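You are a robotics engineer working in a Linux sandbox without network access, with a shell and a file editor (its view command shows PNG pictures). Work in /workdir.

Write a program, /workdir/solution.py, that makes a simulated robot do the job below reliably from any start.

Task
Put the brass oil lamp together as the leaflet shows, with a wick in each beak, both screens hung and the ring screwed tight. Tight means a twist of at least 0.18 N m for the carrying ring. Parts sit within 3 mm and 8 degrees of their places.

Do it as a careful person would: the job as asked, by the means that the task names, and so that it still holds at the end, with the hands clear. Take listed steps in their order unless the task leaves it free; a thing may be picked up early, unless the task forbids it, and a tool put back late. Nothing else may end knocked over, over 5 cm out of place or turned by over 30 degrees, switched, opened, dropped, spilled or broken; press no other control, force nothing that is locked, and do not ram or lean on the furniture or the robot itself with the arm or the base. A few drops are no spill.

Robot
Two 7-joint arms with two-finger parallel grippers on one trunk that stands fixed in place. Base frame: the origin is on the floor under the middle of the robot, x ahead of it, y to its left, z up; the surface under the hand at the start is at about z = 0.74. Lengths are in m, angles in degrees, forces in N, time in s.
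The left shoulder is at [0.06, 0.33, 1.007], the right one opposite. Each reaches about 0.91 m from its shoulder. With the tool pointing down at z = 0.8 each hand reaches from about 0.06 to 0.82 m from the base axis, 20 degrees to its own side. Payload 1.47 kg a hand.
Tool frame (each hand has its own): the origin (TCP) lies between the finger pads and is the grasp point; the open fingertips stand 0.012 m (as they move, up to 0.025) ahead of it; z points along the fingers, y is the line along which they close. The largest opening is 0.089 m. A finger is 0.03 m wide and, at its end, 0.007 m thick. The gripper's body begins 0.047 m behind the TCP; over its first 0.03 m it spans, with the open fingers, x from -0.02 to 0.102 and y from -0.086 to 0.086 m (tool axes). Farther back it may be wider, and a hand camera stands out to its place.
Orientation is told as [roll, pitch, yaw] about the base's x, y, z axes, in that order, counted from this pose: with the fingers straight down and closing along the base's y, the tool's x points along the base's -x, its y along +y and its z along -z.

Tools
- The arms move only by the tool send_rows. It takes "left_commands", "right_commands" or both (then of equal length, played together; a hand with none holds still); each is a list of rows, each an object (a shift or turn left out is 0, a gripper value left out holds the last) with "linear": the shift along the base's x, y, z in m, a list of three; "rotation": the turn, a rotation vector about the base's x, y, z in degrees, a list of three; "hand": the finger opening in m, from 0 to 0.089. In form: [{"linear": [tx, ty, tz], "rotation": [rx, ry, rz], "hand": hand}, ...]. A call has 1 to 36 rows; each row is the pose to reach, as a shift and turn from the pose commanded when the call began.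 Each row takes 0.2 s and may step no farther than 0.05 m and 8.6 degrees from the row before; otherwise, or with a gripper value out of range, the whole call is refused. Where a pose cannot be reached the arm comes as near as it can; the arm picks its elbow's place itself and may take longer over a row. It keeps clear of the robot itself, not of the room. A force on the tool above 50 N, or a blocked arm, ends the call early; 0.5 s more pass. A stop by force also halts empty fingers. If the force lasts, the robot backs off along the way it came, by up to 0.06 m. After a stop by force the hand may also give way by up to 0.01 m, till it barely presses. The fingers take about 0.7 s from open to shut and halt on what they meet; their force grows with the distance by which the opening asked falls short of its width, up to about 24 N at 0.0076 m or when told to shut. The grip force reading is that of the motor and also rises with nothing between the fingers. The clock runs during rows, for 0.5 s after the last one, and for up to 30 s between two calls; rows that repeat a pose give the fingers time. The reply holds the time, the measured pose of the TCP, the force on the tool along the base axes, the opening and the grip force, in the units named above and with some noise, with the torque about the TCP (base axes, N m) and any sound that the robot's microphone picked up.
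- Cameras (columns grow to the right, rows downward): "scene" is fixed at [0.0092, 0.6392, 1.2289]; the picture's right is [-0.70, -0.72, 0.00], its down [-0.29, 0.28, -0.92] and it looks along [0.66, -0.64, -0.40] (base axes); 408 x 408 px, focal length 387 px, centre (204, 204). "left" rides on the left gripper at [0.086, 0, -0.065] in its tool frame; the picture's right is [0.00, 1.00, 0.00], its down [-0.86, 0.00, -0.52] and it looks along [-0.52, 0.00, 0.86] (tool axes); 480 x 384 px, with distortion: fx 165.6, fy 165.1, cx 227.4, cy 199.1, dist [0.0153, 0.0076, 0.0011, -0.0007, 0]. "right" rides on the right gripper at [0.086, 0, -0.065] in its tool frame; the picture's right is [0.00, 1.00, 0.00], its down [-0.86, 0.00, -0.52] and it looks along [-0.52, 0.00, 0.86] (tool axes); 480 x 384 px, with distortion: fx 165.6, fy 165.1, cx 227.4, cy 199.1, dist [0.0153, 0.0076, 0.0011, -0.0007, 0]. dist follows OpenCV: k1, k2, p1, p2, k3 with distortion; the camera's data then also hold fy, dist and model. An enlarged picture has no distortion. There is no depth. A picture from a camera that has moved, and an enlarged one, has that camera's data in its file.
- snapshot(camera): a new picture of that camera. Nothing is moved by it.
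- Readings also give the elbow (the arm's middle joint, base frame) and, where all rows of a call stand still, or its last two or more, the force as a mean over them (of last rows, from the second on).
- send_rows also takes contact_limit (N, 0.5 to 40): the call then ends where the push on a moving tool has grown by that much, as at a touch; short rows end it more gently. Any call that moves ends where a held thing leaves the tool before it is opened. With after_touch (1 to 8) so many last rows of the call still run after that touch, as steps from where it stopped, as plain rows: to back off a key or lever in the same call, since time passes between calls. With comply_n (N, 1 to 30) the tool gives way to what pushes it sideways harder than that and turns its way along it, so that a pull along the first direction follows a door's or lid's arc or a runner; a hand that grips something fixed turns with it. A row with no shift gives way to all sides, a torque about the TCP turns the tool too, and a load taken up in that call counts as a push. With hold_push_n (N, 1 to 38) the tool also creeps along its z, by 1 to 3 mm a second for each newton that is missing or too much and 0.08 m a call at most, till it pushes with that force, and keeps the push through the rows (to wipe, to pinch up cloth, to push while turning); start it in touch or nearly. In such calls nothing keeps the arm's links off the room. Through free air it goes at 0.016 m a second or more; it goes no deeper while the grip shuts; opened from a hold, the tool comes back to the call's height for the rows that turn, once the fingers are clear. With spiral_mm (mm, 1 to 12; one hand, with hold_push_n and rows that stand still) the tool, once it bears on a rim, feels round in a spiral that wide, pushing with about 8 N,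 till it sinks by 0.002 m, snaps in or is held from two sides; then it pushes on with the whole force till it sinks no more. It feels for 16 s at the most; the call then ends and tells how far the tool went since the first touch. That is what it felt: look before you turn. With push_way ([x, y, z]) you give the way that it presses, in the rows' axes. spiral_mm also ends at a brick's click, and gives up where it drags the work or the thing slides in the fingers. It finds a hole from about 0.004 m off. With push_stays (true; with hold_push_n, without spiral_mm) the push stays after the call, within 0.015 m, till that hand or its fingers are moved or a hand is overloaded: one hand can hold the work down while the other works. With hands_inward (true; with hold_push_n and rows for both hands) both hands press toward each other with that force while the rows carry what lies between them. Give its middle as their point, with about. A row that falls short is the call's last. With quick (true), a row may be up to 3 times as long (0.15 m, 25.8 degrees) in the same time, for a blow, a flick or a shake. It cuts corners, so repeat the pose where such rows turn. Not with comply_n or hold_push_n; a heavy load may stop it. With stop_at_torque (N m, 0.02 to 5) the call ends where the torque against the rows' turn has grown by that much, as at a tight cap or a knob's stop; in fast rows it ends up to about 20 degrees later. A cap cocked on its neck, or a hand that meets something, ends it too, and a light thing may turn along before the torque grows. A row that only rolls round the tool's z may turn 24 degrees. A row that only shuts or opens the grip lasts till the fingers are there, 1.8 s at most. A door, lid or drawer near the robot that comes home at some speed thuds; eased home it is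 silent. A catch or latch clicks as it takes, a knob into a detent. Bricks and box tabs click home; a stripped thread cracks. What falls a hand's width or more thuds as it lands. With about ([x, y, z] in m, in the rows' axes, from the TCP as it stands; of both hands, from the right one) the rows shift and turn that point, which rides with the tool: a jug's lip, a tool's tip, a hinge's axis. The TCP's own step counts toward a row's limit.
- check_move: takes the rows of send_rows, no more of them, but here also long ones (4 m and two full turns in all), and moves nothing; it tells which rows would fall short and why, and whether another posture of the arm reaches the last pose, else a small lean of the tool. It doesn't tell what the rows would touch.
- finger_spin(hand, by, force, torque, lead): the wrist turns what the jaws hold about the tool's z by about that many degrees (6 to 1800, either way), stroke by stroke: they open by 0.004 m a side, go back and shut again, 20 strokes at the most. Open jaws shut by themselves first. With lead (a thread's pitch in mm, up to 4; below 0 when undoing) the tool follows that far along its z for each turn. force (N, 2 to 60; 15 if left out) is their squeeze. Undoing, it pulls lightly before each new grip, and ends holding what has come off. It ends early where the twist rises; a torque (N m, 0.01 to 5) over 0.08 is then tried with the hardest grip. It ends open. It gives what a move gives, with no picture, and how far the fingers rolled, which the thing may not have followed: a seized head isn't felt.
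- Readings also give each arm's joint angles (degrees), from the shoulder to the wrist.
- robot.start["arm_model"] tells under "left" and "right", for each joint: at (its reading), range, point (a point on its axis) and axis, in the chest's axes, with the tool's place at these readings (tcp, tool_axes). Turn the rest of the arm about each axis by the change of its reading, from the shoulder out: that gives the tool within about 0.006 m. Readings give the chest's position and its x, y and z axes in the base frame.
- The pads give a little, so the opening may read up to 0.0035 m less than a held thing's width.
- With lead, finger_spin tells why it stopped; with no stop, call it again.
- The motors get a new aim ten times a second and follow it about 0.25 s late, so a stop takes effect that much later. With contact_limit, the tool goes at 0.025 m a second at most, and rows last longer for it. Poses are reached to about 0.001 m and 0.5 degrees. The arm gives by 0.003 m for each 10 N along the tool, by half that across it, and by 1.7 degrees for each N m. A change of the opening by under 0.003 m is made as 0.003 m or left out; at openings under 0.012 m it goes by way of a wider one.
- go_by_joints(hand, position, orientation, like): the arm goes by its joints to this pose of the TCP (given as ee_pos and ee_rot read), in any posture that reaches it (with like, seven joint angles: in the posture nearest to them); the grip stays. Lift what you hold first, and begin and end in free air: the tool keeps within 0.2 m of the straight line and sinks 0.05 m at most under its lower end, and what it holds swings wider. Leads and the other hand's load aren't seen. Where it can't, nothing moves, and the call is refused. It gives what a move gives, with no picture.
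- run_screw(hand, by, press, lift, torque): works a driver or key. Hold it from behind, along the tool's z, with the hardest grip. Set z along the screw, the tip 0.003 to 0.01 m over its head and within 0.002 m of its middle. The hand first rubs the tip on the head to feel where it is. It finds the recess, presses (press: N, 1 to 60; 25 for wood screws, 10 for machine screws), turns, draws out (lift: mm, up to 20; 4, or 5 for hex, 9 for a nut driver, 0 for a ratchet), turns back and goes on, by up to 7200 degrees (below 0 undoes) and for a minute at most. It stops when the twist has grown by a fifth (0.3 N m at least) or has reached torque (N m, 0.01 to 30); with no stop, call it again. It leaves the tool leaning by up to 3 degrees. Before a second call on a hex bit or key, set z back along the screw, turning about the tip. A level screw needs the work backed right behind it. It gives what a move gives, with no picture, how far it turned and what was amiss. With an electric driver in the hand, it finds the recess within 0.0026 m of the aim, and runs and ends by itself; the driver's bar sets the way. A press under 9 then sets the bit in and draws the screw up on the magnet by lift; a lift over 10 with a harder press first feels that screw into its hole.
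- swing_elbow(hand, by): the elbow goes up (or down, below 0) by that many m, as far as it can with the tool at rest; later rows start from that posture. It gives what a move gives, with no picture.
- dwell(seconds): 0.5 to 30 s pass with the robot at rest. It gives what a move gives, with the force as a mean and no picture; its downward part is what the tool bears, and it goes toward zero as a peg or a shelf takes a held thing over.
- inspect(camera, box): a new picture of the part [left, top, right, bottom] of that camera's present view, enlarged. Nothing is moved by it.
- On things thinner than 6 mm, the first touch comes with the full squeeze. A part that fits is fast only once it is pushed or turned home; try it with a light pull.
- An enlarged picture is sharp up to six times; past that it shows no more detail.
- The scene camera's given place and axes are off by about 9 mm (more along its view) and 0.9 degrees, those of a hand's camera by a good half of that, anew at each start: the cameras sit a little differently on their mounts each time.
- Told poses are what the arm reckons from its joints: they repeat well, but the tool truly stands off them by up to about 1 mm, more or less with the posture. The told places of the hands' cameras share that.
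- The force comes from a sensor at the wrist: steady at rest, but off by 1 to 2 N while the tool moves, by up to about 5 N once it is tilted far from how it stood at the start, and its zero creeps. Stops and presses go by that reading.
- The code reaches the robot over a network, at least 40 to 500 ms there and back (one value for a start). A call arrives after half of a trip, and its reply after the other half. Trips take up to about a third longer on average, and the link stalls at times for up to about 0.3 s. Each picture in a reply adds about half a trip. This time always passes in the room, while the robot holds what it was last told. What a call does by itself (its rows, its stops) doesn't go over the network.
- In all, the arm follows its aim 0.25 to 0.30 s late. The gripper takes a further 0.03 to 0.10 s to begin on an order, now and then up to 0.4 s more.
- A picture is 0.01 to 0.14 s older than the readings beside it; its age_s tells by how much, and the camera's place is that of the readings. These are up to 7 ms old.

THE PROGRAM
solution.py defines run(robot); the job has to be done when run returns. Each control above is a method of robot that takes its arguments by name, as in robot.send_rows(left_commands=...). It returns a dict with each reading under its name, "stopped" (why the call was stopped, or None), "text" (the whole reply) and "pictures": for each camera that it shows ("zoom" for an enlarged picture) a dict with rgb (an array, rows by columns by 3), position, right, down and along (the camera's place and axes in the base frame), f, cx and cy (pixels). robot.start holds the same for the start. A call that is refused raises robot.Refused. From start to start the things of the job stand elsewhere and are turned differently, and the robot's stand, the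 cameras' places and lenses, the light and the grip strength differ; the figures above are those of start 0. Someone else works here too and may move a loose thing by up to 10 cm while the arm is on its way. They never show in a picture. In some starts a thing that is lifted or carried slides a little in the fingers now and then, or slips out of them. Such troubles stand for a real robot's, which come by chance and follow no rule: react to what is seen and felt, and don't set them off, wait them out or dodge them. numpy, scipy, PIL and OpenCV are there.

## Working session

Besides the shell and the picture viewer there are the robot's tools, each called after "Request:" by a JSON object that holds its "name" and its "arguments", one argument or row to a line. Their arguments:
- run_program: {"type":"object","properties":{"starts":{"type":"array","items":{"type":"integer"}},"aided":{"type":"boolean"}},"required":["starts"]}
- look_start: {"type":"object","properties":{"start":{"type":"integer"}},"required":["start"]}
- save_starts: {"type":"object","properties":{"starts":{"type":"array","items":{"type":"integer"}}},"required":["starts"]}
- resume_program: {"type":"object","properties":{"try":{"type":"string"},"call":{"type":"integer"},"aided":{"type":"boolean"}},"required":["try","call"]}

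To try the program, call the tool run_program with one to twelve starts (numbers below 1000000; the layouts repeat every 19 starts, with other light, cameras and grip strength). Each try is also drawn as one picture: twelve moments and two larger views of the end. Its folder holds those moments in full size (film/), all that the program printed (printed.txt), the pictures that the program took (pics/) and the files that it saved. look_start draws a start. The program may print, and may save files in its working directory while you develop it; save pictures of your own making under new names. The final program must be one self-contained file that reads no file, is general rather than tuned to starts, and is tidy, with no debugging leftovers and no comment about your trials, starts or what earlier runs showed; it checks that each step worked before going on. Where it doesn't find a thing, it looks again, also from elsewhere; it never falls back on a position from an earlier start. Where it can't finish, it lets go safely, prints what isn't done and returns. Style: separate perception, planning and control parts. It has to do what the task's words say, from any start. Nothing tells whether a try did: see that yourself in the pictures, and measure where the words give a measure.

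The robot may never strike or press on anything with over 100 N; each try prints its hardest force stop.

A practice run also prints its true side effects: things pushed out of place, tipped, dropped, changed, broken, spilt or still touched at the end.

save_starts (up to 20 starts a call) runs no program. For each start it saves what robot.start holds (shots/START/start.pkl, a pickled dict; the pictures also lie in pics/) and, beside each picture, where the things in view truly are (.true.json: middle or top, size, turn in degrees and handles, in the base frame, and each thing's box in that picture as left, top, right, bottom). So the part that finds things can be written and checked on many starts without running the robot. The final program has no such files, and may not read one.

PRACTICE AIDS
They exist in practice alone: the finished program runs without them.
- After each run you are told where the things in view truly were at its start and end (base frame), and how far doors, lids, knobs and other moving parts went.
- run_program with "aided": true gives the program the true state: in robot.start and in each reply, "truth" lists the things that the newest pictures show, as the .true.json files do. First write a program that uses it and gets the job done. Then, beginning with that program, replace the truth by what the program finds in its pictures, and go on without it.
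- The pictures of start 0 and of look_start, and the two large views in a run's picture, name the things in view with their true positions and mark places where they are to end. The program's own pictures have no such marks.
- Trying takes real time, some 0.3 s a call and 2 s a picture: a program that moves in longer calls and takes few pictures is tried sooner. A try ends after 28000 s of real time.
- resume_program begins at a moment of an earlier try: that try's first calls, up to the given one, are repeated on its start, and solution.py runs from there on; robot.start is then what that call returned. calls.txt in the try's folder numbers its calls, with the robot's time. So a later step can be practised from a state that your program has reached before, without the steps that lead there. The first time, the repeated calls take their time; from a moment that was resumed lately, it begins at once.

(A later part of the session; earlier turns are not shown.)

```bash
cd /workdir && ls -la . src dev && wc -l src/*.py dev/*.py
```

```text
.:
total 76
drwxr-xr-x  9 agent agent  4096 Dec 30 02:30 .
drwxr-xr-x 22 root  root   4096 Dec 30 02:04 ..
drwxr-xr-x  2 agent agent  4096 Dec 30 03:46 dev
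-rw-r--r--  1 agent agent   521 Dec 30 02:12 mont.py
drwxr-xr-x  2 agent agent  4096 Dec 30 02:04 pics
drwxr-xr-x 35 agent agent  4096 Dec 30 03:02 runs
drwxr-xr-x 21 agent agent  4096 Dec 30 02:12 shots
-rw-r--r--  1 agent agent   448 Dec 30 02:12 show.py
-rw-r--r--  1 agent agent 27018 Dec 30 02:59 solution.py
drwxr-xr-x  2 agent agent  4096 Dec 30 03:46 src
drwxr-xr-x  3 agent agent  4096 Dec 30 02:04 start0
drwxr-xr-x  2 agent agent  4096 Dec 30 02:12 v

dev:
total 152
drwxr-xr-x 2 agent agent 4096 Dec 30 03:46 .
drwxr-xr-x 9 agent agent 4096 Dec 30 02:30 ..
-rw-r--r-- 1 agent agent 2623 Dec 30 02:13 base.py
-rw-r--r-- 1 agent agent 1275 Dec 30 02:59 e1.py
-rw-r--r-- 1 agent agent 3051 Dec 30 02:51 e2.py
-rw-r--r-- 1 agent agent  748 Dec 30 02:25 kin0.py
-rw-r--r-- 1 agent agent 2801 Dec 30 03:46 lib.py
-rw-r--r-- 1 agent agent 2970 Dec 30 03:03 mfit.py
-rw-r--r-- 1 agent agent 2876 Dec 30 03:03 models.txt
-rw-r--r-- 1 agent agent 3532 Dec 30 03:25 scene0.pkl
-rw-r--r-- 1 agent agent 3532 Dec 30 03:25 scene1.pkl
-rw-r--r-- 1 agent agent 3532 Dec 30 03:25 scene10.pkl
-rw-r--r-- 1 agent agent 3532 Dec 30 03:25 scene11.pkl
-rw-r--r-- 1 agent agent 3532 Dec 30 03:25 scene12.pkl
-rw-r--r-- 1 agent agent 3532 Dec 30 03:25 scene13.pkl
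-rw-r--r-- 1 agent agent 3532 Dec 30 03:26 scene14.pkl
-rw-r--r-- 1 agent agent 3532 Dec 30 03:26 scene15.pkl
-rw-r--r-- 1 agent agent 3532 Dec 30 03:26 scene16.pkl
-rw-r--r-- 1 agent agent 3532 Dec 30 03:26 scene17.pkl
-rw-r--r-- 1 agent agent 3532 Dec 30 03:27 scene18.pkl
-rw-r--r-- 1 agent agent 3532 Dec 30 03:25 scene2.pkl
-rw-r--r-- 1 agent agent 3532 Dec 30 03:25 scene3.pkl
-rw-r--r-- 1 agent agent 3532 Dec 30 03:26 scene4.pkl
-rw-r--r-- 1 agent agent 3532 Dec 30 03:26 scene5.pkl
-rw-r--r-- 1 agent agent 3532 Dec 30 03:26 scene6.pkl
-rw-r--r-- 1 agent agent 3532 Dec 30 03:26 scene7.pkl
-rw-r--r-- 1 agent agent 3532 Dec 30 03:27 scene8.pkl
-rw-r--r-- 1 agent agent 3532 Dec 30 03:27 scene9.pkl
-rw-r--r-- 1 agent agent 1121 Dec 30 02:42 t1.py
-rw-r--r-- 1 agent agent 1868 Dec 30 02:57 t2.py
-rw-r--r-- 1 agent agent  806 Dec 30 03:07 t3.py
-rw-r--r-- 1 agent agent 1351 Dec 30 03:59 t4.py
-rw-r--r-- 1 agent agent 1383 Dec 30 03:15 tfind.py
-rw-r--r-- 1 agent agent 2441 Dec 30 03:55 tplan.py
-rw-r--r-- 1 agent agent  291 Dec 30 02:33 truth.py
-rwxr-xr-x 1 agent agent  211 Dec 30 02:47 xb.sh
-rw-r--r-- 1 agent agent 4881 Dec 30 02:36 xbot.py

src:
total 88
drwxr-xr-x 2 agent agent  4096 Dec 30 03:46 .
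drwxr-xr-x 9 agent agent  4096 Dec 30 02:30 ..
-rw-r--r-- 1 agent agent  3235 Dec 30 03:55 a_geometry.py
-rw-r--r-- 1 agent agent  6988 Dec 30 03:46 b_shapes.py
-rw-r--r-- 1 agent agent 13902 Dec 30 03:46 c_vision.py
-rw-r--r-- 1 agent agent 14889 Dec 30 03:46 c_vision_find.py
-rw-r--r-- 1 agent agent 13591 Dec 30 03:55 d_kinematics.py
-rw-r--r-- 1 agent agent 19512 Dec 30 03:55 e_planning.py
  106 src/a_geometry.py
  124 src/b_shapes.py
  277 src/c_vision.py
  289 src/c_vision_find.py
  267 src/d_kinematics.py
  374 src/e_planning.py
   51 dev/base.py
   24 dev/e1.py
   42 dev/e2.py
   14 dev/kin0.py
   43 dev/lib.py
   53 dev/mfit.py
   14 dev/t1.py
   28 dev/t2.py
   14 dev/t3.py
   18 dev/t4.py
   16 dev/tfind.py
   33 dev/tplan.py
    6 dev/truth.py
   74 dev/xbot.py
 1867 total
```

```bash
cd /workdir && cat src/a_geometry.py src/b_shapes.py
```

```text
"""Puts the brass oil lamp together in the order of its leaflet.

Lengths are in metres and angles in radians unless a name says otherwise; poses are 4x4 matrices.
"""
import itertools
from dataclasses import dataclass, field, replace
from functools import cache, cached_property

import cv2
import numpy as np
from scipy.linalg import block_diag
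from scipy.optimize import linear_sum_assignment
from scipy.sparse.csgraph import shortest_path
from scipy.spatial import ConvexHull, cKDTree
from scipy.spatial.transform import Rotation

# ======================================================================================
# Geometry
# ======================================================================================

MM = 0.001
DEG = np.pi / 180
X, Y, Z = np.eye(3)


def pose(position=(0, 0, 0), turn=None):
    """A pose from a position and a rotation matrix."""
    result = np.eye(4)
    result[:3, 3] = position
    if turn is not None:
        result[:3, :3] = turn
    return result


def spin(axis, angle):
    """A turn about an axis through the origin."""
    return pose(turn=Rotation.from_rotvec(np.asarray(axis, float) * angle).as_matrix())


def twist(step, about=(0, 0, 0)):
    """The motion that turns by the vector step[3:] about a point and then shifts by step[:3]."""
    return pose(np.add(about, step[:3])) @ spin(step[3:], 1) @ pose(np.negative(about))


def inverse(frame):
    return pose(-frame[:3, :3].T @ frame[:3, 3], frame[:3, :3].T)


def carry(frame, points):
    """Points of a frame, expressed in the frame's parent."""
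    return np.asarray(points) @ frame[:3, :3].T + frame[:3, 3]


def turn_between(a, b):
    """The rotation vector that takes the axes of pose a to those of pose b (also for stacks)."""
    return Rotation.from_matrix(b[..., :3, :3] @ np.swapaxes(a[..., :3, :3], -1, -2)).as_rotvec()


def blend(a, b, share):
    """The pose that lies a share of the straight way from a to b."""
    return twist(share * np.r_[b[:3, 3] - a[:3, 3], turn_between(a, b)], a[:3, 3]) @ a


def straight_way(a, b, stride, angle):
    """Poses from a (left out) to b, no farther apart than the stride and the angle."""
    count = max(norm(b[:3, 3] - a[:3, 3]) / stride, norm(turn_between(a, b)) / angle, 1)
    count = int(np.ceil(count - 1e-6))
    return [blend(a, b, (i + 1) / count) for i in range(count)]


def norm(vectors):
    return np.linalg.norm(vectors, axis=-1)


def unit(vectors):
    return vectors / np.maximum(np.linalg.norm(vectors, axis=-1, keepdims=True), 1e-12)


def wrap(angle, period=2 * np.pi):
    return (angle + period / 2) % period - period / 2


def heading(vector):
    return np.arctan2(vector[1], vector[0])


def raised(frame, height):
    return pose(height * Z) @ frame


def merged(sets):
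    """One set of boxes (poses and half sizes) from several."""
    return tuple(np.concatenate(column) for column in zip(*sets))


TOOL_DOWN = spin(Y, np.pi)


def tool_pose(position, degrees):
    """The tool's pose from the robot's readings."""
    return pose(position, Rotation.from_euler("xyz", degrees, degrees=True).as_matrix()) @ TOOL_DOWN


def tool_angles(frame):
    return Rotation.from_matrix((frame @ TOOL_DOWN)[:3, :3]).as_euler("xyz", degrees=True)


# ======================================================================================
# The things on the table, as unions of convex pieces (sizes in mm)
# ======================================================================================

BRASS, WOOD, PAPER, BOARD = "brass", "wood", "paper", "board"
CORNERS = np.array(list(itertools.product((-1, 1), repeat=3)))


def circle(radius, sides):
    angles = np.arange(sides) * 2 * np.pi / sides
    return radius * np.c_[np.cos(angles), np.sin(angles)]


def lathe(*profile, sides=24, at=(0, 0, 0)):
    """A convex turned piece, from the (radius, height) points of its profile."""
    return MM * (np.vstack([np.c_[circle(r, sides), np.full(sides, z)] for r, z in profile]) + at)


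def block(xs, ys, zs):
    return MM * np.array(list(itertools.product(xs, ys, zs)), float)


def around(pieces, count):
    """The pieces, repeated evenly about the z axis."""
    return [carry(spin(Z, 2 * np.pi * i / count), piece) for i in range(count) for piece in pieces]


def hoop(height, section, sides=18):
    """An upright ring of straight pieces, from the (radius, y) points of its section."""
    ends = [[(r * c, y, height + r * s) for r, y in section] for c, s in circle(1, sides)]
    return [MM * np.array(ends[i - 1] + ends[i]) for i in range(sides)]


class Shape:
    """Convex pieces of one colour, and pieces of other colours that only hide them or stand in the way.

    `order` is how often it repeats about its z axis (0 if it is round). `rests` are the ways in which it
    is usually found: its tilts and its turns about its own axis, in degrees.
    """

    def __init__(self, name, colour, pieces, others=(), order=0, rests=((0, 0),), grain=2.5 * MM):
        self.name, self.colour, self.order, self.rests, self.grain = name, colour, order, rests, grain
        self.pieces, self.others = list(pieces), list(others)
        self.vertices = np.vstack(self.pieces + self.others)
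        self.ends = np.cumsum([0] + [len(piece) for piece in self.pieces + self.others])
        self.middle = (self.vertices.min(axis=0) + self.vertices.max(axis=0)) / 2
        self.radius = norm(self.vertices - self.middle).max()
        self.height = self.vertices[:, 2].max()

    @cached_property
    def core(self):
        """Points well inside the coloured pieces."""
        random, count = np.random.default_rng(0), max(60 // len(self.pieces), 2)
        return np.vstack([0.75 * (piece[random.integers(len(piece), size=count)] - piece.mean(axis=0)) + piece.mean(axis=0)
                          for piece in self.pieces])

    @cached_property
    def cloud(self):
        """Small spheres (x, y, z, radius) spread over the surface."""
        points = []
        for piece in self.pieces + self.others:
            for a, b, c in piece[ConvexHull(piece, qhull_options="QJ").simplices]:
                count = int(max(norm(a - b), norm(b - c), norm(c - a)) / self.grain * 1.3) + 1
                i, j = np.triu_indices(count + 1)
                points.append(a + np.outer(i, b - c) / count + np.outer(j, c - a) / count)
        points = np.vstack(points)
        keep = np.unique(np.round(points / self.grain), axis=0, return_index=True)[1]
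        return np.c_[points[keep], np.full(len(keep), self.grain / 4)]

    @cached_property
    def boxes(self):
        """The pieces' bounding boxes: their poses and half sizes."""
        spans = np.array([(piece.min(axis=0), piece.max(axis=0)) for piece in self.pieces])
        return np.array([pose(span.mean(axis=0)) for span in spans]), (spans[:, 1] - spans[:, 0]) / 2


def joined(name, members):
    """One shape from (shape, pose) pairs."""
    return Shape(name, BRASS, [carry(at, piece) for shape, at in members for piece in shape.pieces],
                 [carry(at, piece) for shape, at in members for piece in shape.others])


FOOT = Shape("foot", BRASS, [
    lathe((61.7, 0), (61.7, 5), (32, 14), sides=48), lathe((32, 14), (20.4, 22), sides=32), lathe((20.4, 22), (12, 30)),
    lathe((12, 30), (10.4, 35)), lathe((10.4, 35), (13.6, 40)),
    *(lathe((3.4, z), (3.4, z + 31), sides=16) for z in range(40, 195, 31)),
    lathe((2.7, 195), (2.7, 207.4), (1.7, 209), sides=16)])
BALUSTER = Shape("baluster", BRASS, [
    lathe((12.6, 0), (10.4, 3)), lathe((10.4, 3), (15.2, 8), (16.7, 12), (14, 18), (8.4, 27)),
    lathe((8.4, 27), (9.1, 32)), lathe((9.1, 32), (12, 38))])
DISH = Shape("drip dish", BRASS, [
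    *around([lathe((0, 0), (0, 4), (20, 0), (40, 3), (59.8, 9.2), sides=48)[np.arange(240) % 48 < 7]], 8),
    lathe((9, 4), (9, 18)), lathe((9, 18), (11, 20))])
BEAD = Shape("bead", BRASS, [lathe((9.9, 0), (12, 4), (13.2, 8), (13.2, 12), (12, 16), (9.9, 20))])
FONT = Shape("oil font", BRASS, [
    lathe((13.8, 0), (13.8, 6)), lathe((13, 4), (21.6, 10), (25.5, 16), (27, 22), (27, 30), sides=32),
    *around([np.vstack([block([22], (-7.2, 7.2), (10.5, 27)), block([44], (-4.4, 4.4), (16, 27))]),
             lathe((7.8, 14), (7.8, 30), at=(50, 0, 0))], 4)], order=4)
WICK = Shape("wick holder", BRASS, [
    lathe((3.9, 0), (3.9, 12), sides=16), lathe((7.5, 11.6), (7.5, 13.4), sides=16), lathe((5.9, 12), (5.9, 25.4), sides=16)],
    [lathe((3.5, 25.4), (3.7, 32), (2, 34), sides=12)], rests=((0, 0), (97, 0)))
COVER = Shape("cover", BRASS, [
    lathe((27, 0), (27, 3), (21.3, 7), (14.8, 11), (8, 14), sides=32), lathe((8.9, 13), (8.9, 24)), lathe((8.9, 24), (10.6, 26))])
ARM = Shape("screen arm", BRASS, [
    lathe((10.4, 0), (10.4, 22)),
    *around([block((9, 70), (-2.8, 2.8), (3.4, 10.3)), block((68.7, 79.3), (-7.3, 7.3), (0, 14))], 2)], order=2)
PLATE = Shape("screen", BRASS, [MM * np.array([(x, 25.2 * y, 34 * z) for z, y in circle(1, 10) for x in (-1.9, 0)])],
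              order=2, rests=[(tilt, turn) for tilt in (45, 67, 90) for turn in range(-75, 91, 25)])
SCREEN = Shape("screen", BRASS, [
    MM * np.array([(x, side * y, z) for x in (-1.9, 0) for side in (1, -1)
                   for y, z in ((0, 34), (12.2, 30), (24.1, 13.8), (24.1, -10.5), (14.1, -28.1), (0, -34))]),
    block((-18.7, -1.9), (-4.4, 4.4), (12.3, 15.6)), block((-16.3, -11.7), (-4.2, 4.2), (-1, 12.3))], order=1)
RING = Shape("carrying ring", BRASS, [
    lathe((11.7, 0), (11.7, 4.7), (5.2, 18)), *hoop(36.3, [(20.4, 0), (18.6, 3), (15.3, 3), (13.5, 0), (15.3, -3), (18.6, -3)])],
    order=2, rests=((100, 90), (0, 0)))
STAND = Shape("wick stand", WOOD, [
    block((-95, 95), (-25, 25), (0, 9)), *(lathe((10.2, 6), (10.2, 26), sides=12, at=(x, 0, 0)) for x in (-66, -22, 22, 66))],
    order=2, grain=4 * MM)
REST = Shape("screen rest", WOOD, [
    block((-70, 70), (-35, 35), (0, 10)), *(block((x - 7, x + 7), (-9, 9), (6, 64)) for x in (-26, 46))], order=1, grain=3 * MM)
LEAFLET = Shape("leaflet", PAPER, [MM * np.array([(x, y, z) for y in (-212, 212) for x, z in ((0, 0), (135, 267), (195, 0))])],
                grain=10 * MM)
STOCK = {STAND: 1, REST: 1, FOOT: 1, DISH: 1, FONT: 1, COVER: 1, ARM: 1, SCREEN: 2, BALUSTER: 1, RING: 1, BEAD: 1, WICK: 4}
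```

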